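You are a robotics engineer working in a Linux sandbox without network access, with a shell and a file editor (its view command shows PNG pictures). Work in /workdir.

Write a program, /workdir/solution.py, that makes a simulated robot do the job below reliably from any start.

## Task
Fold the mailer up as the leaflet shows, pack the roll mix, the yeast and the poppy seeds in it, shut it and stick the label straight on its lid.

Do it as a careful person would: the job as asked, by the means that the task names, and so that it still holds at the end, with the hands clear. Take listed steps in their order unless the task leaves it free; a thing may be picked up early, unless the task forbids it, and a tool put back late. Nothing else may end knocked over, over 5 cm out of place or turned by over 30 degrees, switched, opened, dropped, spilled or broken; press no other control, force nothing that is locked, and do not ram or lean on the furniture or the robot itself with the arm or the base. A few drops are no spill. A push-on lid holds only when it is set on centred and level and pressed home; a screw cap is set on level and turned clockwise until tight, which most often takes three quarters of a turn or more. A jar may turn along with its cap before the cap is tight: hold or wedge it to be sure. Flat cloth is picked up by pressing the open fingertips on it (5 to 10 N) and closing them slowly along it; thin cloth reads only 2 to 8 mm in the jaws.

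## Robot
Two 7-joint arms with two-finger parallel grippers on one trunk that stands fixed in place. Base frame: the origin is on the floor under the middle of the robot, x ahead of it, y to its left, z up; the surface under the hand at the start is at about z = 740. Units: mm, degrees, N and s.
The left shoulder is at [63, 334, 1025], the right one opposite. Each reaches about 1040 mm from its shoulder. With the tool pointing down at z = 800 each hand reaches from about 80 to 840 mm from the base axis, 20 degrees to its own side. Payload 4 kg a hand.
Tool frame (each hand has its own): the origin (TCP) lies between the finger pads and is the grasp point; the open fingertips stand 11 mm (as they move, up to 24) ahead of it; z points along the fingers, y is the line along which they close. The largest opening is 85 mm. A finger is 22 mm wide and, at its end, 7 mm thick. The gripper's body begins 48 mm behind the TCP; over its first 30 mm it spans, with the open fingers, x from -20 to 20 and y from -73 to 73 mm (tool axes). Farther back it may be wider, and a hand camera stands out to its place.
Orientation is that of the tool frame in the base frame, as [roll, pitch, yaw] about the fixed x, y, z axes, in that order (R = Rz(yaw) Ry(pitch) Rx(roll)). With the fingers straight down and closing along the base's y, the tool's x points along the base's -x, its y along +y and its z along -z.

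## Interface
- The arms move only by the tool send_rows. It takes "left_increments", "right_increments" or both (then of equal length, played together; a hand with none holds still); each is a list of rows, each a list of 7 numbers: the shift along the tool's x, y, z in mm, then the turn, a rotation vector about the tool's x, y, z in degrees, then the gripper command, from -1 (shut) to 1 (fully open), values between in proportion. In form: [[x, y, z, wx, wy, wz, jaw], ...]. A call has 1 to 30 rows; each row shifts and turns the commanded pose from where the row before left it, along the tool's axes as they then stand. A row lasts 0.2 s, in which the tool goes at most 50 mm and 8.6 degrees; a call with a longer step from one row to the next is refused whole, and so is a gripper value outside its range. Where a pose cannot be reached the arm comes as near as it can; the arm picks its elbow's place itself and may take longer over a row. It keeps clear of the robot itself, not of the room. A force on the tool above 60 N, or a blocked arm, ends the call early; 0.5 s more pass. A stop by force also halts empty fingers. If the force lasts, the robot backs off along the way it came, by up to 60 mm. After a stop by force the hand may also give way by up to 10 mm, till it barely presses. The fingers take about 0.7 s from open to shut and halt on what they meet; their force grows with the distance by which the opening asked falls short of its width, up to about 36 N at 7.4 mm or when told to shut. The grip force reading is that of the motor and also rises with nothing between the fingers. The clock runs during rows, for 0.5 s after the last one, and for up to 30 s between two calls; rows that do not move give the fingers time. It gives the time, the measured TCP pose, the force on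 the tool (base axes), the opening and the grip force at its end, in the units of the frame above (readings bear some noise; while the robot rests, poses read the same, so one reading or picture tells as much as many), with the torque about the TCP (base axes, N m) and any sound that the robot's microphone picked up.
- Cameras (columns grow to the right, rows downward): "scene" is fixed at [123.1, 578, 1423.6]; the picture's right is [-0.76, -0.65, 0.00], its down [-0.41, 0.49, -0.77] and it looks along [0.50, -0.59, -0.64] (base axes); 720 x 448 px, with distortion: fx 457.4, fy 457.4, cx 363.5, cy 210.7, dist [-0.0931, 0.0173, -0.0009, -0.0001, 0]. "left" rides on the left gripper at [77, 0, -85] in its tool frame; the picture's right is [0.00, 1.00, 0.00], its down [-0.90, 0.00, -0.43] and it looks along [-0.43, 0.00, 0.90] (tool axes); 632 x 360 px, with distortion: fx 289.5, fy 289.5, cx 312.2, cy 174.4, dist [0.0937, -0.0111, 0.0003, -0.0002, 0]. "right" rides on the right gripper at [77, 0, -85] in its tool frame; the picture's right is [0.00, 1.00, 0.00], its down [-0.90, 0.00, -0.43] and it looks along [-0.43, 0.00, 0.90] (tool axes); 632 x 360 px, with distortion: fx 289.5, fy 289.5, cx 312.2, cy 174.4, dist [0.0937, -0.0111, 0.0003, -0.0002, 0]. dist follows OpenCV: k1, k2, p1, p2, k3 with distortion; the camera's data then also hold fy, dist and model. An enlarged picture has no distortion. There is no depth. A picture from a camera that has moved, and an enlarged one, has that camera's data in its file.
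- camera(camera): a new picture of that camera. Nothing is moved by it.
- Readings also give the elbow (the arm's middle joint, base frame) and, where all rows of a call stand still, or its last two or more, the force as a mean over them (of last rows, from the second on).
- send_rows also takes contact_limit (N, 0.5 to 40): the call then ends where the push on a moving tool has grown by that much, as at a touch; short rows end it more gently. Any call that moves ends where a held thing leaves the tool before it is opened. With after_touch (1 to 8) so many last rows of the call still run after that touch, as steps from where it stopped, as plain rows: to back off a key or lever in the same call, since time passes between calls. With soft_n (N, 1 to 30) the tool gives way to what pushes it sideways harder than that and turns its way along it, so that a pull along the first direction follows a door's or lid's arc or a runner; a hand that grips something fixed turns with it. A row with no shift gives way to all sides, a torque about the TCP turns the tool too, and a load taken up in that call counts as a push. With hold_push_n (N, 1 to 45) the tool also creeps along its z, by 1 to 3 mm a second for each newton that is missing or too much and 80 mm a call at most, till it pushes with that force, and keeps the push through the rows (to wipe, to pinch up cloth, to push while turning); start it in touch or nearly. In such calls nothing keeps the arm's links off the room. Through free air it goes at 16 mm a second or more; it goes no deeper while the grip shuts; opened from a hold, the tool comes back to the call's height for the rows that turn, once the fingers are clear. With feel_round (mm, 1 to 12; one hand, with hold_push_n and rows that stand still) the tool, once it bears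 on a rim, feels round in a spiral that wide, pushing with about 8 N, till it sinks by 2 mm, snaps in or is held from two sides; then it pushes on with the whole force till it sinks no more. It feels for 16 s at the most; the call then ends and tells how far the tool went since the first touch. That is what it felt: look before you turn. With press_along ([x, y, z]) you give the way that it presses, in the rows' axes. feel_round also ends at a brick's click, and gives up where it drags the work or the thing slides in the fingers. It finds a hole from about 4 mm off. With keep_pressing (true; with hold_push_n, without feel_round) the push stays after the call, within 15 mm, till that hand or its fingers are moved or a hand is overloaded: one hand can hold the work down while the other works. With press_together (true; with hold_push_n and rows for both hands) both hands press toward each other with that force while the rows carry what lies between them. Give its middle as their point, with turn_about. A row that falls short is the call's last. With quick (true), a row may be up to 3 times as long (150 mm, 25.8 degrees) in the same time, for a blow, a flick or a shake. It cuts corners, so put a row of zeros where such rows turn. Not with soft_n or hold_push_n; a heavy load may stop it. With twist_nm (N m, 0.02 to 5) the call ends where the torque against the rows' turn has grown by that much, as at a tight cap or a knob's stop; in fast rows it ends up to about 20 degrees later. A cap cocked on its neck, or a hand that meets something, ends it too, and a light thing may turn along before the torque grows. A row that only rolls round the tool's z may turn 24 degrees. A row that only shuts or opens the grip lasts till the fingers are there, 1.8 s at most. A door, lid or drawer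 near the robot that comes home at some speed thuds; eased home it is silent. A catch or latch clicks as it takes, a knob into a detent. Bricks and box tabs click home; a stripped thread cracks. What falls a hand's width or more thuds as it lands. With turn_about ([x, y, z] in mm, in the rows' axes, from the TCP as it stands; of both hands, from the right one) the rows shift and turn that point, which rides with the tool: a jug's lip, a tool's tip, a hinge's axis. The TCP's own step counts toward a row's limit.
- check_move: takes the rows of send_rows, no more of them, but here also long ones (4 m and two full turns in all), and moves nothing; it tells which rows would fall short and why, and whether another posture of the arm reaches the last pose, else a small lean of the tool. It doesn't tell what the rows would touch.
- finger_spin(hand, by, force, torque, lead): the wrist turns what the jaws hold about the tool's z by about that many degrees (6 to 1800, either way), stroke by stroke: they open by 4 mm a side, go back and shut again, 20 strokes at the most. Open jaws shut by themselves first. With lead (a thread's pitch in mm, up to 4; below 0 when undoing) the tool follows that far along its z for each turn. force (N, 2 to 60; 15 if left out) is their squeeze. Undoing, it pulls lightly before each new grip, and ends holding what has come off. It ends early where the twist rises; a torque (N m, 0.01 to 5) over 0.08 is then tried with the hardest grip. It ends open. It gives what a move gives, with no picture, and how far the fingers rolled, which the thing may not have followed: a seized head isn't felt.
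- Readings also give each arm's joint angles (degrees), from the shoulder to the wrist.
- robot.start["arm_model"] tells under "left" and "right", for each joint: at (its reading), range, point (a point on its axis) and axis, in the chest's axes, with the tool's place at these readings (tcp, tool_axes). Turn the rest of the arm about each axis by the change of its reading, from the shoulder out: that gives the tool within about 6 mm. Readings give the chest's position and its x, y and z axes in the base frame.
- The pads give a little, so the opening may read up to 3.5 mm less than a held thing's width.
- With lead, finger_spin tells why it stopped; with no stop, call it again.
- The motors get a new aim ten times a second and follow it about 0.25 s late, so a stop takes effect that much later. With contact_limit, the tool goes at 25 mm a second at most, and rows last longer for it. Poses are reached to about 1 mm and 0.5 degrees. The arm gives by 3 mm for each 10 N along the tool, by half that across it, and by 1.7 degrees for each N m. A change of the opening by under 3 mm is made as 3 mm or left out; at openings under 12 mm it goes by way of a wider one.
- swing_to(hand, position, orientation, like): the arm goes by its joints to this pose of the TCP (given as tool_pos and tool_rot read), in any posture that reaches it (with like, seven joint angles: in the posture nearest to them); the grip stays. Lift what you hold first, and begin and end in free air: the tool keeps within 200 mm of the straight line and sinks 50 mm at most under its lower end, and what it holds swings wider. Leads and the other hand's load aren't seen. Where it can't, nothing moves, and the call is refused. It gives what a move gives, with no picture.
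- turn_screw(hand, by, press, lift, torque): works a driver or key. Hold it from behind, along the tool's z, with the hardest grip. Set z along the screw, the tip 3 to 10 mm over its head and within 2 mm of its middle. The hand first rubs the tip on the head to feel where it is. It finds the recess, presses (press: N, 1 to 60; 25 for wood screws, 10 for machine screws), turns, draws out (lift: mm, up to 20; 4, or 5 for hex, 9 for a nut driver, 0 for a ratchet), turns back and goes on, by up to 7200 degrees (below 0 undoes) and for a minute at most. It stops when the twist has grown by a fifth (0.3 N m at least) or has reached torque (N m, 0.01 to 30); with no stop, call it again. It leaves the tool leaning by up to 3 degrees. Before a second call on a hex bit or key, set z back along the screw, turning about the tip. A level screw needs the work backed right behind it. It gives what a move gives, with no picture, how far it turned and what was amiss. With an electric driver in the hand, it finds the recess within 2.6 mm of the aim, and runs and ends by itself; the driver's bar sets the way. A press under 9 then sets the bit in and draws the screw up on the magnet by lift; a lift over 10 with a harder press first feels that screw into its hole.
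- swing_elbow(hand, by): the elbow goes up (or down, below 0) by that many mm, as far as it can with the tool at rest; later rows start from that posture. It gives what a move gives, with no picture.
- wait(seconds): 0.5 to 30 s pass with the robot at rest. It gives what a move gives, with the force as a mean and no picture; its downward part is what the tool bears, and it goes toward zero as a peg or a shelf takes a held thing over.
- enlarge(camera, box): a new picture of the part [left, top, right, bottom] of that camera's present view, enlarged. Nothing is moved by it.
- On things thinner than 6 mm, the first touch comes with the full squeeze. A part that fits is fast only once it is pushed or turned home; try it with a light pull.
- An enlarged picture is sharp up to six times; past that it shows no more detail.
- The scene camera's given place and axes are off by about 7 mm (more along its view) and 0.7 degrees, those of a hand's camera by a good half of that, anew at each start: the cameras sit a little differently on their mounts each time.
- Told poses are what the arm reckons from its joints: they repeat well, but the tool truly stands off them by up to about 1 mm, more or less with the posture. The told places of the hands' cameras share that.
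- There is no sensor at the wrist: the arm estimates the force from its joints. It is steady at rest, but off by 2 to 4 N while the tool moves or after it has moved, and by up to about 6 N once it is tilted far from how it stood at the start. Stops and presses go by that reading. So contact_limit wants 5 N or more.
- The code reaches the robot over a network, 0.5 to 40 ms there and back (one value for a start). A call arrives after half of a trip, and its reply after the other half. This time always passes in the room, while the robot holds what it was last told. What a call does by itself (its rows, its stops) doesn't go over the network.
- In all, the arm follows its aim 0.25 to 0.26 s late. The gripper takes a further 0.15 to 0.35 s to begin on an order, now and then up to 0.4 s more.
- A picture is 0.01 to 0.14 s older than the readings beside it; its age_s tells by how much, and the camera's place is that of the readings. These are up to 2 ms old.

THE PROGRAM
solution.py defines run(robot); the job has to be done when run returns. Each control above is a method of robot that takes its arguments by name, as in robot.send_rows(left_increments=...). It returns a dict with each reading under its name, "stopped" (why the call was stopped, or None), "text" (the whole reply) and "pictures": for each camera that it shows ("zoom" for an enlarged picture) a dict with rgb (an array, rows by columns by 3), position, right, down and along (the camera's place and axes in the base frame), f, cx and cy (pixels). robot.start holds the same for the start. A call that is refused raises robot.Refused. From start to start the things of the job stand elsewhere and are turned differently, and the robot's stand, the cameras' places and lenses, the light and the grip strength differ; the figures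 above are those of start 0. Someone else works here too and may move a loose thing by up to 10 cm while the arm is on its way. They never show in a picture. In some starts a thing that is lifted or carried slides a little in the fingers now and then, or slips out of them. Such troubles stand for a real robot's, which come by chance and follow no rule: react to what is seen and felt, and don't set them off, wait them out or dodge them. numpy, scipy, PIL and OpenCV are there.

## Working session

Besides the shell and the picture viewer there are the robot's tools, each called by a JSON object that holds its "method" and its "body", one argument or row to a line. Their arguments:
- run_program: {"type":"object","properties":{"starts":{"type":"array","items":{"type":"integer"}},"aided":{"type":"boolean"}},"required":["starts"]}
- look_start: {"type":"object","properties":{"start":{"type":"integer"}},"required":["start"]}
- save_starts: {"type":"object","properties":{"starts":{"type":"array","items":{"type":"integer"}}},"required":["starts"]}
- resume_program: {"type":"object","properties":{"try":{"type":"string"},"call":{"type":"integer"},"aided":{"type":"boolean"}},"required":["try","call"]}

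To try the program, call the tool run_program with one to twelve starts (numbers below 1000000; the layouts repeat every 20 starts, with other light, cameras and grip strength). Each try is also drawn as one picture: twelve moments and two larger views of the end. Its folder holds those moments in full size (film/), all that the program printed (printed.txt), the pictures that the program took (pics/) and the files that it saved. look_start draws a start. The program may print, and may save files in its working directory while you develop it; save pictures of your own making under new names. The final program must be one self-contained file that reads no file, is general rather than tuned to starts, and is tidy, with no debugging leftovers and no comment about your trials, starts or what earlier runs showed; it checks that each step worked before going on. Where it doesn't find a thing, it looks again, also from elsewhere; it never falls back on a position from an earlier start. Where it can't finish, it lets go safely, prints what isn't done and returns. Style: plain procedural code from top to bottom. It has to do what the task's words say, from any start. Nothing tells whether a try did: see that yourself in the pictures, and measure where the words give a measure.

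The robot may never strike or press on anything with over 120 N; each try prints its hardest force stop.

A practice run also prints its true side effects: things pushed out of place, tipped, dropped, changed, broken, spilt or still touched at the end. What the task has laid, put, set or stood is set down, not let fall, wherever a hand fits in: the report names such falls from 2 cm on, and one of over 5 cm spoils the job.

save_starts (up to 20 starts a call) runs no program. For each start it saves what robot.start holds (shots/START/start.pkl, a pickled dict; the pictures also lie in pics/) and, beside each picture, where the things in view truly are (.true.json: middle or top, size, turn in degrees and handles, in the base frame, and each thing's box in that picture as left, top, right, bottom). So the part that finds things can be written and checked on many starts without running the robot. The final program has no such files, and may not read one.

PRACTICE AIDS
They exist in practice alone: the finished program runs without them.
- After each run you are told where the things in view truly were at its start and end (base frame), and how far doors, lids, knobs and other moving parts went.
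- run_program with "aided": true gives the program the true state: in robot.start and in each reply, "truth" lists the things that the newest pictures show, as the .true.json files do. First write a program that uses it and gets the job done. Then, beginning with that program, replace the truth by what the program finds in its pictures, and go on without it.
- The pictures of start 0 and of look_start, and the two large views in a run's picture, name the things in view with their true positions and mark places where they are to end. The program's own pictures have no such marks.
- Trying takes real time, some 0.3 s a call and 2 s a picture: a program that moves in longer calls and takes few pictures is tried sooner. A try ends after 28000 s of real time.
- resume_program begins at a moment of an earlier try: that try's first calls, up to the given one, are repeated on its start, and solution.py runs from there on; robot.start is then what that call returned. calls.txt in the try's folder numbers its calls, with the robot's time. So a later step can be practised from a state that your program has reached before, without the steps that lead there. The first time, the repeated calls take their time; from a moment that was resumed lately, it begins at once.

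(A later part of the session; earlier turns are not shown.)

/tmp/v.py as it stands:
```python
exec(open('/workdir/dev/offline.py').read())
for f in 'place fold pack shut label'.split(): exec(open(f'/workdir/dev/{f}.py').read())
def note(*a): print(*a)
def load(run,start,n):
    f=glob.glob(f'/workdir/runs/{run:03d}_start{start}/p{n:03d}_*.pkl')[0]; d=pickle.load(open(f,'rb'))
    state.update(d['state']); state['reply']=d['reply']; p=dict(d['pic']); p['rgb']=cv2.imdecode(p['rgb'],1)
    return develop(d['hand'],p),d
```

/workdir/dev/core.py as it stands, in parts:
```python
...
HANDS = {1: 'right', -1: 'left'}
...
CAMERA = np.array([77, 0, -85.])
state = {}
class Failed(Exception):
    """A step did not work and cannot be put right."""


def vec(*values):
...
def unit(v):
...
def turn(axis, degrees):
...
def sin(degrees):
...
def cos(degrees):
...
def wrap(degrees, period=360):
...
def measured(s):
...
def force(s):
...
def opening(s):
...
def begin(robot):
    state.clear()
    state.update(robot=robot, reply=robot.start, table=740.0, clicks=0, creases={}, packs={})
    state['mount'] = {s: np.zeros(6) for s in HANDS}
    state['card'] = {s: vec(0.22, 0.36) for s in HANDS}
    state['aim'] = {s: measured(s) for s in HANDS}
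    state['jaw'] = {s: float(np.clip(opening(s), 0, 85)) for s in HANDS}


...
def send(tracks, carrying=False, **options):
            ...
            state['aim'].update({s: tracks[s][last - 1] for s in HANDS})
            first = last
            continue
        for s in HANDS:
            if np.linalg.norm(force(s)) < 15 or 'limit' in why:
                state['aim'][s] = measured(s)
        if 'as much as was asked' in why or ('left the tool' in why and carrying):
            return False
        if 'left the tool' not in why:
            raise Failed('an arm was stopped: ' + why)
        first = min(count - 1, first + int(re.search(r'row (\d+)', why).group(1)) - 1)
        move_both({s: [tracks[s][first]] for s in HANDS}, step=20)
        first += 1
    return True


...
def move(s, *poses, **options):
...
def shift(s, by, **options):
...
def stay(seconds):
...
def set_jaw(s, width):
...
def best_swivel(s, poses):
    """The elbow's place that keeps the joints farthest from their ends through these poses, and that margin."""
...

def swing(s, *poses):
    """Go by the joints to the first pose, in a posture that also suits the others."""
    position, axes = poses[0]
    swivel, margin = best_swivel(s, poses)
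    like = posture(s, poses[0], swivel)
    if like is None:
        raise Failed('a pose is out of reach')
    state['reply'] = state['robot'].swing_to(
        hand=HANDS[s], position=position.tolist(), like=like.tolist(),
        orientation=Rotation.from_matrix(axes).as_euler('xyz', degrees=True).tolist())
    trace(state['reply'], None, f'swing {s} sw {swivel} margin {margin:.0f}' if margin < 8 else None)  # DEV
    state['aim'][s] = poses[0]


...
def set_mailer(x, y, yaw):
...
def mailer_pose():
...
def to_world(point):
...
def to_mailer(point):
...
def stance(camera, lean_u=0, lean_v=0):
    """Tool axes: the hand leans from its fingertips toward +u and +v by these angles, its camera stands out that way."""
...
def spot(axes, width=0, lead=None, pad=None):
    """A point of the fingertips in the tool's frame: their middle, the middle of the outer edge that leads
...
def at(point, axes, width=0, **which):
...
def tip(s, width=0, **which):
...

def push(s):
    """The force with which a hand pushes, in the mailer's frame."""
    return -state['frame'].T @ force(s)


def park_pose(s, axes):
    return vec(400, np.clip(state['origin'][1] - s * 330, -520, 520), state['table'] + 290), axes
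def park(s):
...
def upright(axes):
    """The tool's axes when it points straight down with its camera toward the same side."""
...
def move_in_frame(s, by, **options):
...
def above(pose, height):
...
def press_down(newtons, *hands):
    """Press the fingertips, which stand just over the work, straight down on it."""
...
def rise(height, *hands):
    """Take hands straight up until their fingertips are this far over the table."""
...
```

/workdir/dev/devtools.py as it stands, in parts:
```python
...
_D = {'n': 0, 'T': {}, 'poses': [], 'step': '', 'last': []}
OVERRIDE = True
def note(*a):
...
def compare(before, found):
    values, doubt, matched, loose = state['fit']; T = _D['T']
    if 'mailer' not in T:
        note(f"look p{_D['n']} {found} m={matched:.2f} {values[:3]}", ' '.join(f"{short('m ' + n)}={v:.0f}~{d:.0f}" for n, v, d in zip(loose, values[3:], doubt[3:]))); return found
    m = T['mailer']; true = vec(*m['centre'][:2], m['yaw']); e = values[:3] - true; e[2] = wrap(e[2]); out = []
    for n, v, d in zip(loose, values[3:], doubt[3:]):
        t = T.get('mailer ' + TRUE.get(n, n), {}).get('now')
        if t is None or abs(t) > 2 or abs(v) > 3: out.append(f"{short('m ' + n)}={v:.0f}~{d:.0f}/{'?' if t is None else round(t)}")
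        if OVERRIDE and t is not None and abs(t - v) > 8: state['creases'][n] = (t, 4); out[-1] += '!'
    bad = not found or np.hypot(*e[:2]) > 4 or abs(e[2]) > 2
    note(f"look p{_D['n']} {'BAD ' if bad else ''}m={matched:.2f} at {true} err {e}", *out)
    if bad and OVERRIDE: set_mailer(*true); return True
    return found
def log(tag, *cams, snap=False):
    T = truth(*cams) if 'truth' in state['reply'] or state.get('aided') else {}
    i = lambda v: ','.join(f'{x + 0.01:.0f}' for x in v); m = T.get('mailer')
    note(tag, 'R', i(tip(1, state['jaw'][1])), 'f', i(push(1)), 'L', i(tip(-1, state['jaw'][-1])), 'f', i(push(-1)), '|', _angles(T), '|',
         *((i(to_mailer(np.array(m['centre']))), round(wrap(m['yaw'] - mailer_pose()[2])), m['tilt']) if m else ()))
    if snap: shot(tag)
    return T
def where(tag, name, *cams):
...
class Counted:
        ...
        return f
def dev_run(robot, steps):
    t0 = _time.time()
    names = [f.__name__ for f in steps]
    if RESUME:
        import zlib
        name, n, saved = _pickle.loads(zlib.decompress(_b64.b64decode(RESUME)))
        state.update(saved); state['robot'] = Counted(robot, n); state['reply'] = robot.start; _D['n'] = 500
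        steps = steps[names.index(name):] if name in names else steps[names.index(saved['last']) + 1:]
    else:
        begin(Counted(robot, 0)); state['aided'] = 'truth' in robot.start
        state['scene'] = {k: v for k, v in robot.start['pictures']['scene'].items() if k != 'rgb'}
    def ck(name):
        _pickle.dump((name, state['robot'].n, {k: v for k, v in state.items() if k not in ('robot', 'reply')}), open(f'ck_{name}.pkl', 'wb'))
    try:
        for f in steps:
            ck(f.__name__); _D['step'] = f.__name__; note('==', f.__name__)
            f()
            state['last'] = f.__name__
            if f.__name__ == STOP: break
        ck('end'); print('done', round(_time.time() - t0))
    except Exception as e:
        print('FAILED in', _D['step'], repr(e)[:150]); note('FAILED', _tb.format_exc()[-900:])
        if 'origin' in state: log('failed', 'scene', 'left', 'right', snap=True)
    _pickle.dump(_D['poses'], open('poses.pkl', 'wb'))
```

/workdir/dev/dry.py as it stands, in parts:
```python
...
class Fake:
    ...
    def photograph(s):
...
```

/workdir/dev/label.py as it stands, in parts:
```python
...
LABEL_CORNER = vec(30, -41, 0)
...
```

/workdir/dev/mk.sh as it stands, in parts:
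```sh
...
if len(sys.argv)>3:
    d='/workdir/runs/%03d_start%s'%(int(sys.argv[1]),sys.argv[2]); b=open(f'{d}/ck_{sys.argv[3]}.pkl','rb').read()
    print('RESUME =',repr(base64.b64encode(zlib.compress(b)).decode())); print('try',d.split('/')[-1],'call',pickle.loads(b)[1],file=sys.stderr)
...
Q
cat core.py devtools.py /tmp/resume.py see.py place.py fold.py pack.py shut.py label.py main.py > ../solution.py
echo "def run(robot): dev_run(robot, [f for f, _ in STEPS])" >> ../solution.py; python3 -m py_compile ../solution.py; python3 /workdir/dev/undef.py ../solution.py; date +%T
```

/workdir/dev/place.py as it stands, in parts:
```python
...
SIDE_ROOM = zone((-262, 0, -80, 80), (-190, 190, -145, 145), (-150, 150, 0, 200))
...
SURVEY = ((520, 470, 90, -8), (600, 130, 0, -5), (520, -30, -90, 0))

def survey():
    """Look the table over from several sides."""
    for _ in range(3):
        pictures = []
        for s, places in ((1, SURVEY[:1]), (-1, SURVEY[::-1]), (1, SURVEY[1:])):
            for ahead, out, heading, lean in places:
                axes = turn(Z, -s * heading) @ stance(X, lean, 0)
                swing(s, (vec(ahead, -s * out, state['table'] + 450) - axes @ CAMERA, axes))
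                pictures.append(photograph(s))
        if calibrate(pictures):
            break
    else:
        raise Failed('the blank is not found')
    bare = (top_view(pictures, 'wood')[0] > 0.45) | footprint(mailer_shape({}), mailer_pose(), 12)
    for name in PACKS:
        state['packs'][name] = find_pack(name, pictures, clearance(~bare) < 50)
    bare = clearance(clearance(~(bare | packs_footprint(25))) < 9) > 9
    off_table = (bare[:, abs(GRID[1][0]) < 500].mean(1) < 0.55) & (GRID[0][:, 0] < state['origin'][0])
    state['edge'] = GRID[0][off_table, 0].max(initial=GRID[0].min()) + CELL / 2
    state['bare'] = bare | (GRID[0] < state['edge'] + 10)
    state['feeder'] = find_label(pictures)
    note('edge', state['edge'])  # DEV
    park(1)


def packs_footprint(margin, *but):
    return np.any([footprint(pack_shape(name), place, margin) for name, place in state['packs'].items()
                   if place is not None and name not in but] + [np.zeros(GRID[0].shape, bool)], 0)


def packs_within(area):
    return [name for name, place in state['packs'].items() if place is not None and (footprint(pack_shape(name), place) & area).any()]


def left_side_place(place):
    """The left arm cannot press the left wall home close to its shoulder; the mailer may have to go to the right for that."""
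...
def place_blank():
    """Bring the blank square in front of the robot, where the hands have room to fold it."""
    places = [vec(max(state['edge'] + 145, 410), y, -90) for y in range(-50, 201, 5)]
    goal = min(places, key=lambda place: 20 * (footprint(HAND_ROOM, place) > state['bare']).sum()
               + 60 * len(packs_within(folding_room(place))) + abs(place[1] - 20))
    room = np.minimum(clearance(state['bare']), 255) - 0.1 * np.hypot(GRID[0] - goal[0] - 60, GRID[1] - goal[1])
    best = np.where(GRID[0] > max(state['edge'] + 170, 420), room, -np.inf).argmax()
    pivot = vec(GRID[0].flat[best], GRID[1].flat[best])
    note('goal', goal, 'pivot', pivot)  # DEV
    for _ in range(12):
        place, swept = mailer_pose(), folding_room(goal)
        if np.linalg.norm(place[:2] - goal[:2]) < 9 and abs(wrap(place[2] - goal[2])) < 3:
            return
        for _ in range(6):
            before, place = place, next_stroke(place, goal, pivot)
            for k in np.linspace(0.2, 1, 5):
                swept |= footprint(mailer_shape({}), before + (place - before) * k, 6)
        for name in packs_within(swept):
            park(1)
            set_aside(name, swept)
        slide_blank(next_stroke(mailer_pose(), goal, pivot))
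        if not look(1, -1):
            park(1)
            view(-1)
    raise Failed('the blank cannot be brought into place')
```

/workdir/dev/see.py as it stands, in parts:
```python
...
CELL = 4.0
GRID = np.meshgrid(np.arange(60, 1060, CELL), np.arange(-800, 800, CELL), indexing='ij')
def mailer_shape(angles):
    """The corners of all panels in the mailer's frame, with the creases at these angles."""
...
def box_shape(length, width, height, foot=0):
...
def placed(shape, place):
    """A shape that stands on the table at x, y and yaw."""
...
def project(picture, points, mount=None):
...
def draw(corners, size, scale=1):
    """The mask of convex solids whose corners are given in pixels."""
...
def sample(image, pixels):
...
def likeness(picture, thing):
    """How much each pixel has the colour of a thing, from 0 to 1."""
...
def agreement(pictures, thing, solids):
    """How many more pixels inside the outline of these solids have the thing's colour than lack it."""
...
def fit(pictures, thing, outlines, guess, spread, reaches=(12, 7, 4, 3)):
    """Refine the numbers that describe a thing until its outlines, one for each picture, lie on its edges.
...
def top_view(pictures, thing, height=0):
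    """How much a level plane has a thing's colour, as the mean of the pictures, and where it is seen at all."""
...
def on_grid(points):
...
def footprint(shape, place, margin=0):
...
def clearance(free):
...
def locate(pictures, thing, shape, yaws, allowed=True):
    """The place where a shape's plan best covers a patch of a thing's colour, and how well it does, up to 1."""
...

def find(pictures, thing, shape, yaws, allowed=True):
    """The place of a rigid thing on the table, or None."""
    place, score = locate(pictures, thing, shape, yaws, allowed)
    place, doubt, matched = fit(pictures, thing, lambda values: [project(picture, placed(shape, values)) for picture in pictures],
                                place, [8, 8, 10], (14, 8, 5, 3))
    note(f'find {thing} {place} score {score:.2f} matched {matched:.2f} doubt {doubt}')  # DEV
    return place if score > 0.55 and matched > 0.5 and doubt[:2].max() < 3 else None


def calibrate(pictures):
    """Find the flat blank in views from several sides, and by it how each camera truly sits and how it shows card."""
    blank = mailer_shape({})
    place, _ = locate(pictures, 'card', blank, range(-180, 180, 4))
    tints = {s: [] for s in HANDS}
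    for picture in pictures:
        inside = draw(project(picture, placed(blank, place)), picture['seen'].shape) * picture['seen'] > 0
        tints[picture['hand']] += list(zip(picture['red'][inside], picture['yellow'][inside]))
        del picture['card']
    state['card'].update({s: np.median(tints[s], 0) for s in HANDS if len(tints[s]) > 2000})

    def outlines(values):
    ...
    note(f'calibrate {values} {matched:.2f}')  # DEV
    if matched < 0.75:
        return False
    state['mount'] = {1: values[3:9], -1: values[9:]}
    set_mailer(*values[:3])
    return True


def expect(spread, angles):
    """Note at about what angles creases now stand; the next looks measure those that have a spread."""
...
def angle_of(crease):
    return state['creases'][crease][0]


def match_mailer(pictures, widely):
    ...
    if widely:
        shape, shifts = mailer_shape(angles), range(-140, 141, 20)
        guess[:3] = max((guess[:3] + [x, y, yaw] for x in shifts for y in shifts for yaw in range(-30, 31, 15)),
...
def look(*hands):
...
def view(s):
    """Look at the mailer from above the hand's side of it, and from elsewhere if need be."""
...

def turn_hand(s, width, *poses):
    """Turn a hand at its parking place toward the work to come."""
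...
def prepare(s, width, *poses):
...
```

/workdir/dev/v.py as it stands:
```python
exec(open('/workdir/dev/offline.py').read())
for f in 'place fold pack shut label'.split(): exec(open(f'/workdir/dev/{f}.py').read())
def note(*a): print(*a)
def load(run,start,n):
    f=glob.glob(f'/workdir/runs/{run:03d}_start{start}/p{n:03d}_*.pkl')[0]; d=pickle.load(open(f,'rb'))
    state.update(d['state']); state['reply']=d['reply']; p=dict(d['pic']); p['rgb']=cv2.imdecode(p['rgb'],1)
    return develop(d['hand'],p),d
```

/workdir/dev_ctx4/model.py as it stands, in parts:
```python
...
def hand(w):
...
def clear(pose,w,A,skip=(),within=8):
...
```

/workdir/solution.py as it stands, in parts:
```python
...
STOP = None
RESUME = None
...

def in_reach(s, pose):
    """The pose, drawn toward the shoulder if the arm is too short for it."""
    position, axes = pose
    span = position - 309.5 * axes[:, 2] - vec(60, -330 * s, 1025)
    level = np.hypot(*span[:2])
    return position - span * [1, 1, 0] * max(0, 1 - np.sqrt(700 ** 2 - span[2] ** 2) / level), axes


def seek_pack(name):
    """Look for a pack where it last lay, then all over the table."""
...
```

View /tmp/a.png

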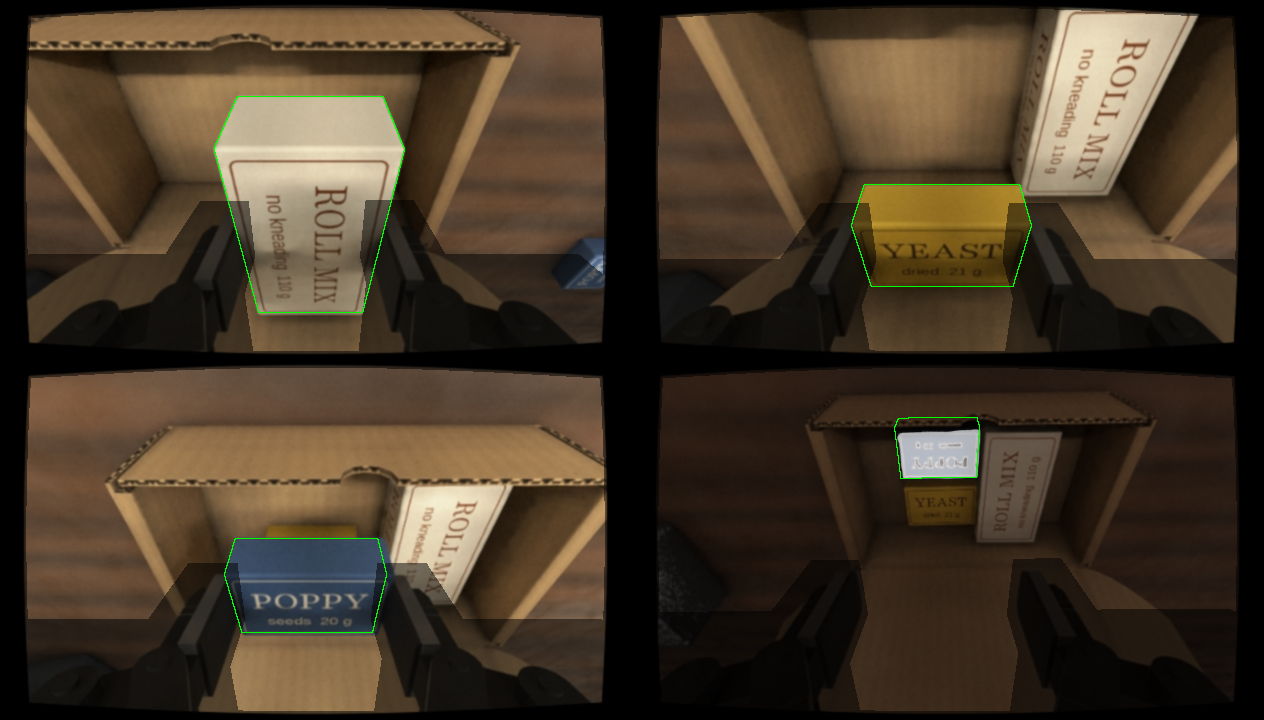

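```bash
cd /workdir; cat > /tmp/t.py <<'E'
exec(open('/workdir/dev/v.py').read())
np.set_printoptions(precision=2)
def note(*a): pass
for s,n in ((2,25),(2,29),(2,35),(2,45),(8,43),(8,47),(8,53),(11,31),(11,37),(16,27),(16,31),(13,27)):
    p,d=load(53,s,n); t=d['truth'].get('roll mix')
    if not t: continue
    top=placed(box_shape(90,42,t['centre'][2]-740+16,t['centre'][2]-740+15.9),[*t['centre'][:2],t['yaw']])
    m=(draw(project(p,top),p['seen'].shape)*p['seen'])>0
    card=state['card'][-1]; r,y,l=p['red']-card[0],p['yellow']-card[1],p['light']
    c=(likeness(p,'card')>.8)&~m&(p['seen']>0)
    print(s,n,'mix r',np.percentile(r[m],[10,50,80]),'y',np.percentile(y[m],[10,50,80]),'l',np.percentile(l[m],[20,50]),'like',round(likeness(p,'roll mix')[m].mean(),2),'| card r',np.percentile(r[c],[2,10,50]) if c.sum() else 0,'y',np.percentile(y[c],[2,10,50]) if c.sum() else 0)
np.set_printoptions(precision=1)
for s,ns in ((2,(64,66,67,69)),(8,())):
  fs=sorted(glob.glob(f'/workdir/runs/053_start{s}/p*_lay_label.pkl')+glob.glob(f'/workdir/runs/053_start{s}/p*_press_label.pkl'))
  for f in fs:
    n=int(f.split('/')[-1][1:4]); p,d=load(53,s,n)
    if d['hand']!=-1: continue
    t=d['truth']['label']; g=tip(1)
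    def sheet(v):
        R=Rotation.from_rotvec(np.radians([v[4],v[5],0])).as_matrix()@turn(Z,v[3])
        return (box_shape(95,95,.2)@R.T+v[:3])@state['frame'].T+state['origin']
    tr=to_mailer(np.array(t['centre']))
    if 'press' in f: guess=vec(22,2,60,0,0,0); sp=[8,8,1,5,.5,.5]
    elif t['tilt']<15: continue
    else: guess=vec(*(g-LABEL_CORNER+[3,-3,-18]),0,-20,-20); sp=[8,8,2,6,4,4]
    v,db,m=fit([p],'label',lambda v:[project(p,sheet(v))],guess,sp,(24,14,8,5,3))
    print(s,n,'rel grip',v[:3]-(g-LABEL_CORNER),v[3:],'err',v[:3]-tr,'true yaw',round(wrap(t['yaw']-mailer_pose()[2])),db,round(m,2))
E
python3 /tmp/t.py
```

```text
2 25 mix r [-0.21 -0.19 -0.16] y [-0.28 -0.27 -0.25] l [5.38 5.47] like 1.0 | card r [-0.07 -0.07  0.06] y [-0.12 -0.11  0.05]
2 29 mix r [-0.14 -0.12 -0.08] y [-0.21 -0.2  -0.18] l [5.22 5.36] like 0.84 | card r [0.   0.01 0.04] y [-0.02 -0.01  0.02]
2 35 mix r [-0.14 -0.12 -0.08] y [-0.21 -0.21 -0.19] l [5.12 5.25] like 0.84 | card r [0.01 0.02 0.04] y [-0.01  0.    0.02]
2 45 mix r [-0.15 -0.12 -0.09] y [-0.22 -0.2  -0.19] l [5.18 5.32] like 0.87 | card r [0.01 0.02 0.04] y [-0.02  0.    0.02]
8 43 mix r [-0.25 -0.23 -0.18] y [-0.28 -0.26 -0.24] l [5.39 5.47] like 1.0 | card r [-0.02  0.    0.05] y [-0.07 -0.03  0.02]
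8 47 mix r [-0.22 -0.15 -0.11] y [-0.22 -0.21 -0.19] l [5.22 5.38] like 0.9 | card r [-0.    0.01  0.04] y [-0.03 -0.    0.02]
8 53 mix r [-0.18 -0.13 -0.09] y [-0.22 -0.21 -0.19] l [5.14 5.35] like 0.86 | card r [0.   0.02 0.04] y [-0.01  0.    0.03]
11 31 mix r [-0.17 -0.15 -0.11] y [-0.24 -0.22 -0.19] l [5.35 5.47] like 0.92 | card r [-0.    0.01  0.03] y [-0.02  0.    0.03]
11 37 mix r [-0.19 -0.17 -0.12] y [-0.26 -0.22 -0.19] l [5.39 5.52] like 0.93 | card r [0.   0.01 0.04] y [-0.01  0.    0.03]
16 27 mix r [-0.17 -0.16 -0.14] y [-0.3  -0.28 -0.26] l [5.5  5.54] like 1.0 | card r [-0.05 -0.02  0.05] y [-0.1  -0.06  0.01]
16 31 mix r [-0.14 -0.11 -0.08] y [-0.2  -0.18 -0.17] l [5.26 5.41] like 0.85 | card r [-0.    0.01  0.03] y [-0.02 -0.    0.02]
13 27 mix r [-0.21 -0.2  -0.17] y [-0.32 -0.31 -0.27] l [5.46 5.53] like 1.0 | card r [-0.07 -0.07  0.06] y [-0.11 -0.1   0.03]
2 64 rel grip [  7.3  -3.5 -16.4] [  1.9 -21.2 -15. ] err [3.9 0.1 1.1] true yaw 4 [0.9 0.4 1.4 0.8 1.6 1.2] 1.0
2 66 rel grip [  6.7  -3.5 -18.3] [  1.3 -21.2 -12.2] err [ 3.4 -0.5  0.1] true yaw 4 [0.8 0.3 1.2 0.6 1.4 0.6] 0.97
2 68 rel grip [-255.6  107.7 -226.7] [1. 0. 0.] err [ 0.1 -0.1  0.8] true yaw 1 [0.3 0.3 0.8 0.5 0.5 0.5] 1.0
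2 69 rel grip [-255.3  108.2 -226.9] [ 1.   0.  -0.1] err [0.4 0.4 0.6] true yaw 1 [0.3 0.3 0.8 0.5 0.5 0.5] 1.0
8 78 rel grip [  5.7  -1.8 -16.3] [  1.8 -20.9 -14.4] err [3.6 1.7 0.8] true yaw 3 [0.9 0.3 1.5 0.8 1.5 1.2] 1.0
8 80 rel grip [  5.6  -2.  -18.4] [  1.4 -21.1 -12.5] err [2.4 1.5 0. ] true yaw 4 [0.8 0.3 1.2 0.6 1.3 0.6] 0.94
8 82 rel grip [-265.3   86.6 -227.8] [ 1.   0.  -0.1] err [ 0.7 -0.8  0.5] true yaw 1 [0.4 0.3 0.8 0.5 0.5 0.5] 1.0
8 83 rel grip [-264.9   86.7 -227.6] [ 1.   0.  -0.1] err [ 0.9 -0.7  0.7] true yaw 1 [0.3 0.3 0.8 0.5 0.5 0.5] 1.0
```

```bash
cd /workdir; mkdir -p dev_ctx5; cp dev/*.py dev_ctx5/; cd dev
python3 - <<'E'
import re
def sub(f,a,b,c=1):
    s=open(f).read(); assert s.count(a)>=1,(f,a); open(f,'w').write(s.replace(a,b) if c==0 else s.replace(a,b,c))
sub('core.py','''    """A step did not work and cannot be put right."""

''','''    """A step did not work."""


def check(condition, trouble):
    if not condition:
        raise Failed(trouble)

''')
sub('core.py',"clicks=0, creases={}, packs={})","clicks=0, hold=None, creases={}, packs={})")
sub('core.py','''        if 'left the tool' not in why:
            raise Failed('an arm was stopped: ' + why)
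''','''        check('left the tool' in why, 'an arm was stopped: ' + why)
''')
sub('core.py','''    if like is None:
        raise Failed('a pose is out of reach')
''','''    check(like is not None, 'a pose is out of reach')
''')
sub('core.py','''def swing(s, *poses):''','''def in_reach(s, pose):
    """The pose, drawn toward the shoulder if the arm is too short for it."""
    position, axes = pose
    span = position - 309.5 * axes[:, 2] - vec(60, -330 * s, 1025)
    level = np.hypot(*span[:2])
    return position - span * [1, 1, 0] * max(0, 1 - np.sqrt(700 ** 2 - span[2] ** 2) / level), axes


def swing(s, *poses):''')
sub('core.py','''def push(s):
    """The force with which a hand pushes, in the mailer's frame."""
    return -state['frame'].T @ force(s)


''','')
sub('devtools.py','def note(*a):','def push(s): return -state[\'frame\'].T @ force(s)\ndef note(*a):')
sub('devtools.py','OVERRIDE = True','OVERRIDE = False')
sub('devtools.py',"if OVERRIDE and t is not None and abs(t - v) > 8: state['creases'][n] = (t, 4); out[-1] += '!'","if t is not None and abs(t - v) > 8: out[-1] += '!'")
sub('see.py','''    return state['creases'][crease][0]
''','''    return state['creases'].get(crease, (0, 0))[0]


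def present_shape():
    return mailer_shape({name: angle_of(name) for name in state['creases']})
''')
sub('see.py',"shape, shifts = mailer_shape(angles), range(-140, 141, 20)","shape, shifts = present_shape(), range(-140, 141, 20)")
sub('see.py','''def find(pictures, thing, shape, yaws, allowed=True):
    """The place of a rigid thing on the table, or None."""
    place, score = locate(pictures, thing, shape, yaws, allowed)
    place, doubt, matched = fit(pictures, thing, lambda values: [project(picture, placed(shape, values)) for picture in pictures],
                                place, [8, 8, 10], (14, 8, 5, 3))
    note(f'find {thing} {place} score {score:.2f} matched {matched:.2f} doubt {doubt}')  # DEV
    return place if score > 0.55 and matched > 0.5 and doubt[:2].max() < 3 else None
''','''def find(pictures, thing, shape, yaws, allowed=True):
    """The place of a rigid thing on the table, or None."""
    place, score = locate(pictures, thing, shape, yaws, allowed)
    place, doubt, matched = fit(pictures, thing, lambda values: [project(picture, placed(shape, values)) for picture in pictures],
                                place, [8, 8, 10], (14, 8, 5, 3))
    found_note(thing, place, score, matched, doubt)  # DEV
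    return place if score > 0.45 and matched > 0.25 and score + matched > 1.05 and doubt[:2].max() < 3 else None
''')
sub('devtools.py','def log(tag','''def found_note(thing, place, score, matched, doubt):
    t = _D['T'].get(thing); e = ''
    if t: e = f"err {place[:2] - t['centre'][:2]} {wrap(place[2] - t['yaw'], 180):.0f} z{t['centre'][2] - 740:.0f} tilt {t['tilt']}"
    note(f"find p{_D['n']} {thing} {place} s={score:.2f} m={matched:.2f} d={doubt[:2].max():.1f}", e)
def log(tag''')
sub('see.py','''def turn_hand(s''','''def look_down(s, place):
    """A picture from nearly straight over a place on the table."""
    axes = upright(state['aim'][s][1])
    rise(250, s)
    move(s, in_reach(s, (vec(*place[:2], state['table'] + 290) - 40 * axes[:, 0], axes)))
    return photograph(s)


def turn_hand(s''')
# survey
s=open('place.py').read()
a=s.index('def survey():'); b=s.index('def packs_footprint')
s=s[:a]+'''def survey():
    """Look the table over from several sides."""
    pictures = []
    for s, places in ((1, SURVEY[:1]), (-1, SURVEY[::-1]), (1, SURVEY[1:])):
        for ahead, out, heading, lean in places:
            axes = turn(Z, -s * heading) @ stance(X, lean, 0)
            swing(s, (vec(ahead, -s * out, state['table'] + 450) - axes @ CAMERA, axes))
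            pictures.append(photograph(s))
    calibrate(pictures)
    bare = (top_view(pictures, 'wood')[0] > 0.45) | footprint(present_shape(), mailer_pose(), 12)
    for name in PACKS:
        state['packs'][name] = find_pack(name, pictures, clearance(~bare) < 50)
    bare = clearance(clearance(~(bare | packs_footprint(25))) < 9) > 9
    off_table = (bare[:, abs(GRID[1][0]) < 500].mean(1) < 0.55) & (GRID[0][:, 0] < state['origin'][0])
    state['edge'] = GRID[0][off_table, 0].max(initial=GRID[0].min()) + CELL / 2
    state['bare'] = bare | (GRID[0] < state['edge'] + 10)
    state['feeder'] = find_label(pictures)
    note('edge', state['edge'])  # DEV
    park(1)
    for name in PACKS:
        if state['packs'][name] is None:
            seek_pack(name)


'''+s[b:]
s=s.replace('''def packs_within(area):
    return [name for name, place in state['packs'].items() if place is not None and (footprint(pack_shape(name), place) & area).any()]
''','''def packs_within(area):
    return [name for name, place in state['packs'].items() if (footprint(pack_shape(name), place) & area).any()]
''')
s=s.replace("footprint(mailer_shape({}), before","footprint(present_shape(), before")
open('place.py','w').write(s)
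sub('see.py','''    if matched < 0.75:
        return False
    state['mount'] = {1: values[3:9], -1: values[9:]}
    set_mailer(*values[:3])
    return True
''','''    check(matched > 0.7, 'the blank is not found')
    state['mount'] = {1: values[3:9], -1: values[9:]}
    set_mailer(*values[:3])
''')
E
cat > fold.py <<'E'


# ---------------------------------------------------------------- folding

# The ways of holding the mailer down: the place on the hand's side, the hand's lean outward, its opening and its force.
HOLDS = {'blank': ((35, 15, 0), 25, 0, 42), 'back wall': ((35, 100, 0), 25, 0, 40), 'strip': ((190, 0, 0), 8, 85, 40),
         'floor': ((45, 0, 0), 15, 0, 40), 'rim': ((103.3, -16, 56.2), 20, 62, 30)}


def hold_pose(s, name):
    (u, v, z), lean, width, _ = HOLDS[name]
    return at([u * s, v, z + 6 + 11 * sin(lean)], stance(X * s, lean * s, 0), width)


def hold(s, name, newtons=None):
    """Hold the card down with the fingertips of one hand."""
    state['jaw'][s] = HOLDS[name][2]
    move(s, above(hold_pose(s, name), 130))
    check(move(s, hold_pose(s, name), contact_limit=12), 'something is in the way of the hand that is to hold the mailer')
    press_down(newtons or HOLDS[name][3], s)
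    state['hold'] = (s, name)


def release():
    state['hold'] = None
    rise(190, 1, -1)


def take_hold(s, name, newtons=None):
    release()
    park(-s)
    prepare(s, HOLDS[name][2], hold_pose(s, name))
    hold(s, name, newtons)


def set_to_work(s, held_by, width, *poses):
    """Have the other hand hold the mailer, and bring this one over it, turned for the poses to come."""
    if state['hold'] != (-s, held_by):
        take_hold(-s, held_by)
    prepare(s, width, *poses)
    check(np.hypot(*(measured(-s)[0] - hold_pose(-s, held_by)[0])[:2]) < 18, 'the mailer has moved under the hand')


def lift_flap(s, hinge, inward, camera, length, preloads):
    """Raise a flat flap by the friction of a pad on its edge, while the other hand holds the blank, and pinch it upright."""
    hinge, inward = np.asarray(hinge, float), np.asarray(inward, float)

    def pad(out, height, width=85):
        return at(hinge - inward * out + Z * height, stance(camera, *(-2.5 * inward[:2])), width, pad=inward)

    for preload in preloads:
        state['jaw'][s] = 85
        move(s, pad(length + 10, 90), pad(length + 10, 15))
        move(s, pad(length + 8, -1.5), step=8)
        move(s, pad(length - 4, -1.5), step=4)
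        short = (state['aim'][s][0] - measured(s)[0]) @ state['frame'] @ inward - 4
        move_in_frame(-s, -inward * preload * 0.6, step=4)
        move(s, pad(length + short - preload, -1.5), step=4)
        note('preload', preload, f'short {short:.1f}', push(s))  # DEV
        move(s, *[pad(short + (length - preload) * cos(a), (length - preload * 0.6) * sin(a) - 1 + min(a / 5, 3))
                  for a in range(6, 67, 6)], step=8)
        log('flap')  # DEV
        move(s, pad(length + 14, 56), step=15)
        move_in_frame(-s, inward * preload * 0.6, step=4)
        state['jaw'][s] = 36
        move(s, pad(length + 14, 56, 36))
        stay(0.4)
        move(s, *[pad(out, height, 36) for out, height in
                  ((length + 14, 14), (length - 10, 14), (length - 22, 22), (length - 35, 29), (10, 31))], step=10)
        state['jaw'][s] = 0
        stay(0.4)
        move(s, at(hinge + Z * 30, stance(camera)), step=4)
        stay(0.8)
        log(f'pinched {opening(s)}')  # DEV
        if opening(s) > 1.4:
            return
        rise(100, s)
        view(s)
    raise Failed('a flap does not come up')


def break_creases():
    """Lift the front wall; then, with the back wall held flat, tip the base up by it."""
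    def tipped(angle):
        lean = angle / 3
        return at([-28, 59 - 118 * cos(angle) + 30 * sin(lean), 118 * sin(angle) + 30 * cos(lean)], stance(-X, 0, lean))

    set_to_work(-1, 'blank', 85, tipped(0))
    expect(12, {'front': angle_of('front')})
    lift_flap(-1, [-28, -59, 0], Y, -X, 57, (14, 15, 16))
    expect(12, {'front': 50, 'back': 25})
    rise(100, 1)
    hold(1, 'back wall')
    move(-1, *[tipped(a) for a in range(6, 61, 6)], step=14)
    stay(8)
    move(-1, *[tipped(a) for a in range(54, 29, -6)], step=14)
    rise(150, 1)
    move(-1, *[tipped(a) for a in range(24, -1, -6)], step=14)
    hold(1, 'strip')
    set_jaw(-1, 30)
    rise(150, -1)
    view(-1)
    check(angle_of('back') > 12, 'the back wall still lies flat')


def press_over(s, pressing):
    """Press a wall far over and keep it there, making up for the arm's give, until its crease has set."""
    beyond = 0
    for angle in [140, 144, 148, 151, 154] + [155] * 6:
        position, axes = pressing(angle)
        onward = unit(pressing(angle + 1)[0] - position)
        move(s, (position + onward * beyond, axes), step=5)
        stay(0.4)
        beyond = np.clip(beyond + 0.8 * (position - measured(s)[0]) @ onward, 0, 16)
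    log(f'over {beyond:.1f}')  # DEV


def check_wall(wall):
    expect(10, {wall: 90})
    expect(10, {f'{side} {wall} ear': -25 for side in HANDS.values()})
    view(-1)
    check(angle_of(wall) > 72, f'the {wall} wall springs back too far')


def fold_back_wall():
    def behind(angle, r=48, lean=10, u=-30):
        axes, normal = stance(Y, -lean, 0), vec(0, -sin(angle), cos(angle))
        x, y, z = axes.T @ normal
        gap = 1.5 + 11 * abs(x) + 7 * abs(y) + max(0, -z * 28)
        return at(vec(u, 59 + r * cos(angle), 1.5 + r * sin(angle)) - normal * gap, axes)

    def over():
        return [behind(a, 188, 45, -62) for a in range(20, 131, 10)] + [behind(134, 140, 35, -62), behind(136, 90, 20, -45), behind(137)]

    set_to_work(-1, 'strip', 0, behind(20, 188, 45, -110), *over()[::2])
    expect(15, {'back': 70})
    move(-1, above(behind(20, 188, 45, -130), 130), behind(20, 188, 45, -110), *over(), step=25)
    press_over(-1, behind)
    move(-1, *over()[:4:-1], behind(70, 188, 45, -170), step=25)
    park(-1)
    check_wall('back')


def fold_front_wall():
    axes = stance(-X)

    def face(angle, r=44):
        return at([-28, -59 - r * cos(angle) - 1.5 * sin(angle), 1.5 + r * sin(angle) - 1.5 * cos(angle)], axes, lead=Y)

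    set_to_work(-1, 'strip', 0, face(75), face(135))
    expect(15, {'front': 70})
    over = [at([-28, -105, 22], axes, lead=Y)] + [face(a) for a in range(75, 136, 15)]
    move(-1, at([-28, -130, 120], axes), at([-28, -130, 22], axes))
    move(-1, *over, step=12)
    press_over(-1, face)
    move(-1, *over[:0:-1], at([-28, -100, 44], axes), step=12)
    rise(150, -1)
    check_wall('front')


def fold_ears(s):
    """Wipe the two ears of one side round their creases, well past square, since they spring back."""
    def wiper(end, angle, clear=0):
        dodge = np.interp(angle, [40, 100], [0, 1]) * (end > 0)
        axes = stance(vec(s * cos(60 * dodge), -sin(60 * dodge), 0), (30 - 10 * dodge) * s, np.interp(angle, [0, 50], [0, -14]) * (end > 0))
        along, outward = vec(s * cos(angle), -end * sin(angle), 0), vec(s * sin(angle), end * cos(angle), 0)
        x, y, _ = axes.T @ outward
        radius, height = np.interp(angle, [0, 60], [46, 42]), np.interp(angle, [60, 100], [30, 22])
        return at(vec(95 * s, 60 * end, height) + along * radius + outward * (1.5 + 11 * abs(x) + 8 * abs(y) + clear), axes)

    set_to_work(s, 'strip' if s < 0 else 'floor', 0, wiper(1, -45), wiper(1, 125), wiper(-1, 125))
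    leaning = stance(X * s, 30 * s, 0)
    ears = {1: HANDS[s] + ' back ear', -1: HANDS[s] + ' front ear'}
    for end, ear in ears.items():
        expect(20, {ear: 70})
        move(s, at([165 * s, 6 + 119 * end, 160], leaning), at([125 * s, 6 + 119 * end, 30], leaning))
        move(s, *[wiper(end, a) for a in range(-35, 126, 10)], step=10)
        log('ear', HANDS[s])  # DEV
        stay(6)
        move(s, *[wiper(end, a) for a in range(120, 49, -10)], step=14)
        move(s, wiper(end, 40, 10), at([170 * s, 50 * end, 50], leaning), at([180 * s, 50 * end, 160], leaning))
    view(s)
    check(min(angle_of(ear) for ear in ears.values()) > 30, 'an ear still sticks out')
    expect(0, {ear: 70 for ear in ears.values()})


def side_at(s, spread, outer, top, inner):
    expect(spread, {HANDS[s] + ' outer wall': outer, HANDS[s] + ' wall top': top, HANDS[s] + ' inner wall': inner})


def raise_side_wall(s):
    """Lift the side's outer strip, pinch it and draw the whole side upright by it."""
    expect(12, {HANDS[s] + ' inner wall': 0})
    lift_flap(s, [160 * s, 0, 0], -X * s, -Y, 58.3, (10, 13, 15))
    side_at(s, 12, 52, 10, 25)
    expect(6, {'front': 84, 'back': 84})
    move(s, *[at([s * (98 + 62 * cos(a)), 0, 30 + 59 * sin(a)], stance(-Y)) for a in range(12, 93, 10)], step=12)
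    stay(5)
    set_jaw(s, 30)
    rise(160, s)
    view(s)
    check(angle_of(HANDS[s] + ' outer wall') > 25, 'a side still lies flat')
    state['clicks'] = 0


def nudge_walls(s):
    """Push the front wall and the lid upright, so that the ears stand low enough for the side to roll over them."""
    axes = stance(-Y)
    state['jaw'][s] = 0
    move(s, at([65 * s, -105, 160], axes), at([65 * s, -105, 45], axes))
    move(s, at([65 * s, -55, 45], axes, lead=Y), step=10)
    move(s, at([65 * s, -95, 45], axes), at([65 * s, -95, 120], axes), at([60 * s, -10, 255], axes),
         at([55 * s, 140, 255], axes), at([55 * s, 140, 200], axes))
    move(s, at([55 * s, 44, 200], axes, lead=-Y), step=15)
    move(s, at([55 * s, 100, 200], axes), at([55 * s, 100, 255], axes), at([150 * s, 0, 255], axes))
    log('nudged', HANDS[s])  # DEV


def roll_side_wall(s):
    """Roll the inner wall over with one finger while the other one comes down outside the outer wall."""
    axes = stance(-Y)
    state['jaw'][s] = 48
    move(s, at([175 * s, 0, 150], axes, 48, pad=X * s), at([175 * s, 0, 92], axes, 48, pad=X * s))
    move(s, *[at([u * s, 0, z], axes, 48, pad=X * s) for u, z in ((125, 96), (95, 96), (75, 88), (64, 76), (58, 64), (56, 54))], step=10)
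    log('roll', HANDS[s])  # DEV
    for gap, height in ((42, 45), (34, 37), (24, 30), (14, 27)):
        state['jaw'][s] = gap
        move(s, at([102 * s, 0, height], axes, gap, pad=-X * s), step=3)
    log(f'gap {opening(s)}', HANDS[s])  # DEV


def click_side_wall(s):
    """Lean the hand along the wall, which the jaws guide, until its palm presses the wall's top and the tabs snap into their slots."""
    axes = stance(-Y, 0, -40)
    move(s, at([95 * s, 30, 22], axes), step=8, angle=6)
    free = force(s)
    for gap in (9, 8, 9.5, 6.5):
        set_jaw(s, gap)
        for height in (15, 10, 6, 2, -2, -6):
            move(s, at([95 * s, 30, height], axes), step=2.5)
            if (force(s) - free)[2] > (26 if state['clicks'] >= 2 else 36):
                break
        log(f'down {gap} {height} {opening(s)}', HANDS[s])  # DEV
        if state['clicks'] >= 2:
            break
        state['jaw'][s] = 14
        move(s, at([95 * s, 30, 17], axes), step=5)
    state['jaw'][s] = 24
    move(s, at([95 * s, 30, 20], axes), step=5)
    move(s, at([95 * s, 0, 110], stance(-Y, 0, -20)))


def make_room_on_left():
    """Clear the left side's way of packs and draw the mailer to where the left arm can press that side home."""
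    release()
    park(1)
    for name in PACKS:
        seek_pack(name)
    room = footprint(SIDE_ROOM, left_side_place(mailer_pose()))
    for name in packs_within(room):
        set_aside(name, room | footprint(present_shape(), mailer_pose(), 20))
    if mailer_pose()[1] > left_side_place(mailer_pose())[1] + 5:
        take_hold(1, 'floor', 12)
        way = left_side_place(mailer_pose()) - mailer_pose()
        shift(1, way * 1.12, step=10)
        set_mailer(*(mailer_pose() + way))
        release()


def fold_side(s):
    side = HANDS[s]
    set_to_work(s, 'floor', 85, at([220 * s, 0, 0], stance(-Y)), at([98 * s, 0, 89], stance(-Y)), at([95 * s, 30, 12], stance(-Y, 0, -40)))
    if angle_of(side + ' outer wall') < 25:
        raise_side_wall(s)
    if s > 0:
        nudge_walls(s)
    side_at(s, 15, 70, 60, 80)
    expect(4, {'front': 89, 'back': 89})
    roll_side_wall(s)
    click_side_wall(s)
    if state['clicks'] < 2:
        view(s)
        check(angle_of(side + ' outer wall') > 82, 'the tabs of a side wall do not snap into their slots')
    side_at(s, 0, 90, 90, 90)
    expect(0, {side + ' front ear': 90, side + ' back ear': 90})
    log('up', HANDS[s])  # DEV
E
cat > pack.py <<'E'


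# ---------------------------------------------------------------- packing

# Each pack's size, the width that the jaws close on, and where it is laid in the mailer.
PACKS = {'roll mix': ((100, 52, 32), 52, (-25, 2)), 'yeast': ((60, 40, 20), 60, (22, 26)), 'poppy seeds': ((60, 40, 20), 60, (22, -24))}
# The part of the floor that each may take up and still leave room for the next ones, the wings and the tuck flap.
BERTHS = {'roll mix': ((-85, -54), (13, 64)), 'yeast': ((-85, -1), (85, 64)), 'poppy seeds': ((-85, -54), (85, 64))}
PITCH = 15


def pack_shape(name):
    return box_shape(*PACKS[name][0])


def find_pack(name, pictures, allowed=True):
    return find(pictures, name, pack_shape(name), range(-90, 90, 6), allowed)


def seek_pack(name):
    """Look for a pack where it last lay, then all over the table."""
    places = [state['packs'][name]] + [to_world([u, v, 0]) for u, v in ((-260, 0), (-260, 200), (-440, 200), (-440, 0), (0, 0))]
    table = (clearance(~state['bare']) < 40) & (GRID[0] > state['edge'])
    for place in places:
        if place is not None:
            place = find_pack(name, [look_down(-1, place)], table)
        if place is not None:
            state['packs'][name] = place
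            return place
    raise Failed(f'the {name} is not found')


def pack_corners(name):
    """A pack's plan in the mailer's frame."""
    return (placed(pack_shape(name)[0], state['packs'][name]) - state['origin']) @ state['frame'][:, :2]


def in_berth(name):
    low, high = BERTHS[name]
    return np.all((pack_corners(name) > low) & (pack_corners(name) < high))


def pack_grip(name, middle, heading, lift=0):
    """The hand's pose on a pack that lies on the table, with its camera toward a heading."""
    size, width, _ = PACKS[name]
    axes = turn(Z, heading) @ stance(X, PITCH, 0)
    return vec(*middle[:2], state['table'] + size[2] - 12 + lift) - axes @ spot(axes, width), axes


def packing_heading():
    return mailer_pose()[2] - 90


def grip_heading(name, place, route):
    """Of the headings at which the jaws fit a pack, the one that best suits the arm and keeps the camera clear."""
    size, width, _ = PACKS[name]
    home, shape = packing_heading(), present_shape()
    room = clearance(state['bare'] > footprint(shape[shape[..., 2].max(1) > 100], mailer_pose()))

    def worth(heading):
        camera = on_grid(vec(*place[:2], 0) + turn(Z, heading) @ vec(110, 0, 0))
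        margin = best_swivel(-1, [pack_grip(name, place, heading)] + route(place, heading))[1]
        return min(margin, 12) + min(sample(room, camera[None, None])[0, 0], 45) / 4 - abs(heading - home) / 40

    return max(home + wrap(place[2] + 90 * (width == size[0]) - home, 180) + vec(-180, 0, 180), key=worth)


def free_place(name, taken):
    """The nearest place for a pack outside an area that has room round it."""
    place = state['packs'][name]
    room = clearance(state['bare'] > (taken | packs_footprint(15, name) | (GRID[0] < max(state['edge'], 250))))
    worth = 10 * np.minimum(room, np.hypot(*PACKS[name][0][:2]) / 2 + 14) - np.hypot(GRID[0] - place[0], GRID[1] - place[1])
    best = (worth - 3 * np.maximum(np.hypot(GRID[0] - 60, GRID[1] - 330) - 580, 0)).argmax()
    return vec(GRID[0].flat[best], GRID[1].flat[best], place[2])


def draw_clear(name):
    """Draw a pack that the fingers cannot get round away from its neighbours, under a fingertip."""
    place, target = state['packs'][name], free_place(name, footprint(present_shape(), mailer_pose(), 35))
    axes = upright(state['aim'][-1][1])
    top = vec(*place[:2], state['table'] + PACKS[name][0][2]) - axes @ spot(axes), axes
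    state['jaw'][-1] = 0
    move(-1, above(top, 120))
    move(-1, above(top, 3), contact_limit=8)
    press_down(8, -1)
    shift(-1, (target - place) * 1.1, step=8)
    state['packs'][name] = target


def reach_pack(name, route):
    """Bring the open fingers down round a pack; returns the hand's heading, or None if the pack is not between them."""
    def look_again():
        near = np.hypot(GRID[0] - place[0], GRID[1] - place[1]) < 20
        seen = find_pack(name, [photograph(-1)], near)
        return None if seen is None else vec(*(seen - place)[:2], wrap(seen[2] - place[2], 180))

    place = state['packs'][name]
    heading = grip_heading(name, place, route)
    turn_hand(-1, PACKS[name][1] + 18, pack_grip(name, place, heading), *route(place, heading))
    move(-1, in_reach(-1, pack_grip(name, place, heading, 260)), in_reach(-1, pack_grip(name, place, heading, 75)))
    off = look_again()
    if off is None or abs(off[2]) > 15:
        return None
    place = state['packs'][name] = place + off
    heading += off[2]
    if not move(-1, pack_grip(name, place, heading, 45), pack_grip(name, place, heading), contact_limit=8):
        if np.hypot(*(seek_pack(name) - place)[:2]) < 10 and np.any(abs(pack_corners(name).mean(0)) > [90, 58]):
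            draw_clear(name)
        return None
    off = look_again()
    return heading if off is not None and np.hypot(*off[:2]) < 6 else None


def carry(name, *poses, **options):
    """Move with a pack in the fingers; if it slips out, note where, and return False."""
    if move(-1, *poses, carrying=True, **options) and opening(-1) > PACKS[name][1] - 1.8:
        return True
    where('lost', name, 'left', 'scene')  # DEV
    state['packs'][name] = vec(*measured(-1)[0][:2], 0)
    return False


def pick_up(name, route):
    """Pick a pack up and carry it along a route; returns whether it has arrived."""
    heading = reach_pack(name, route)
    if heading is None:
        return False
    place = state['packs'][name]
    set_jaw(-1, PACKS[name][1] - 3)
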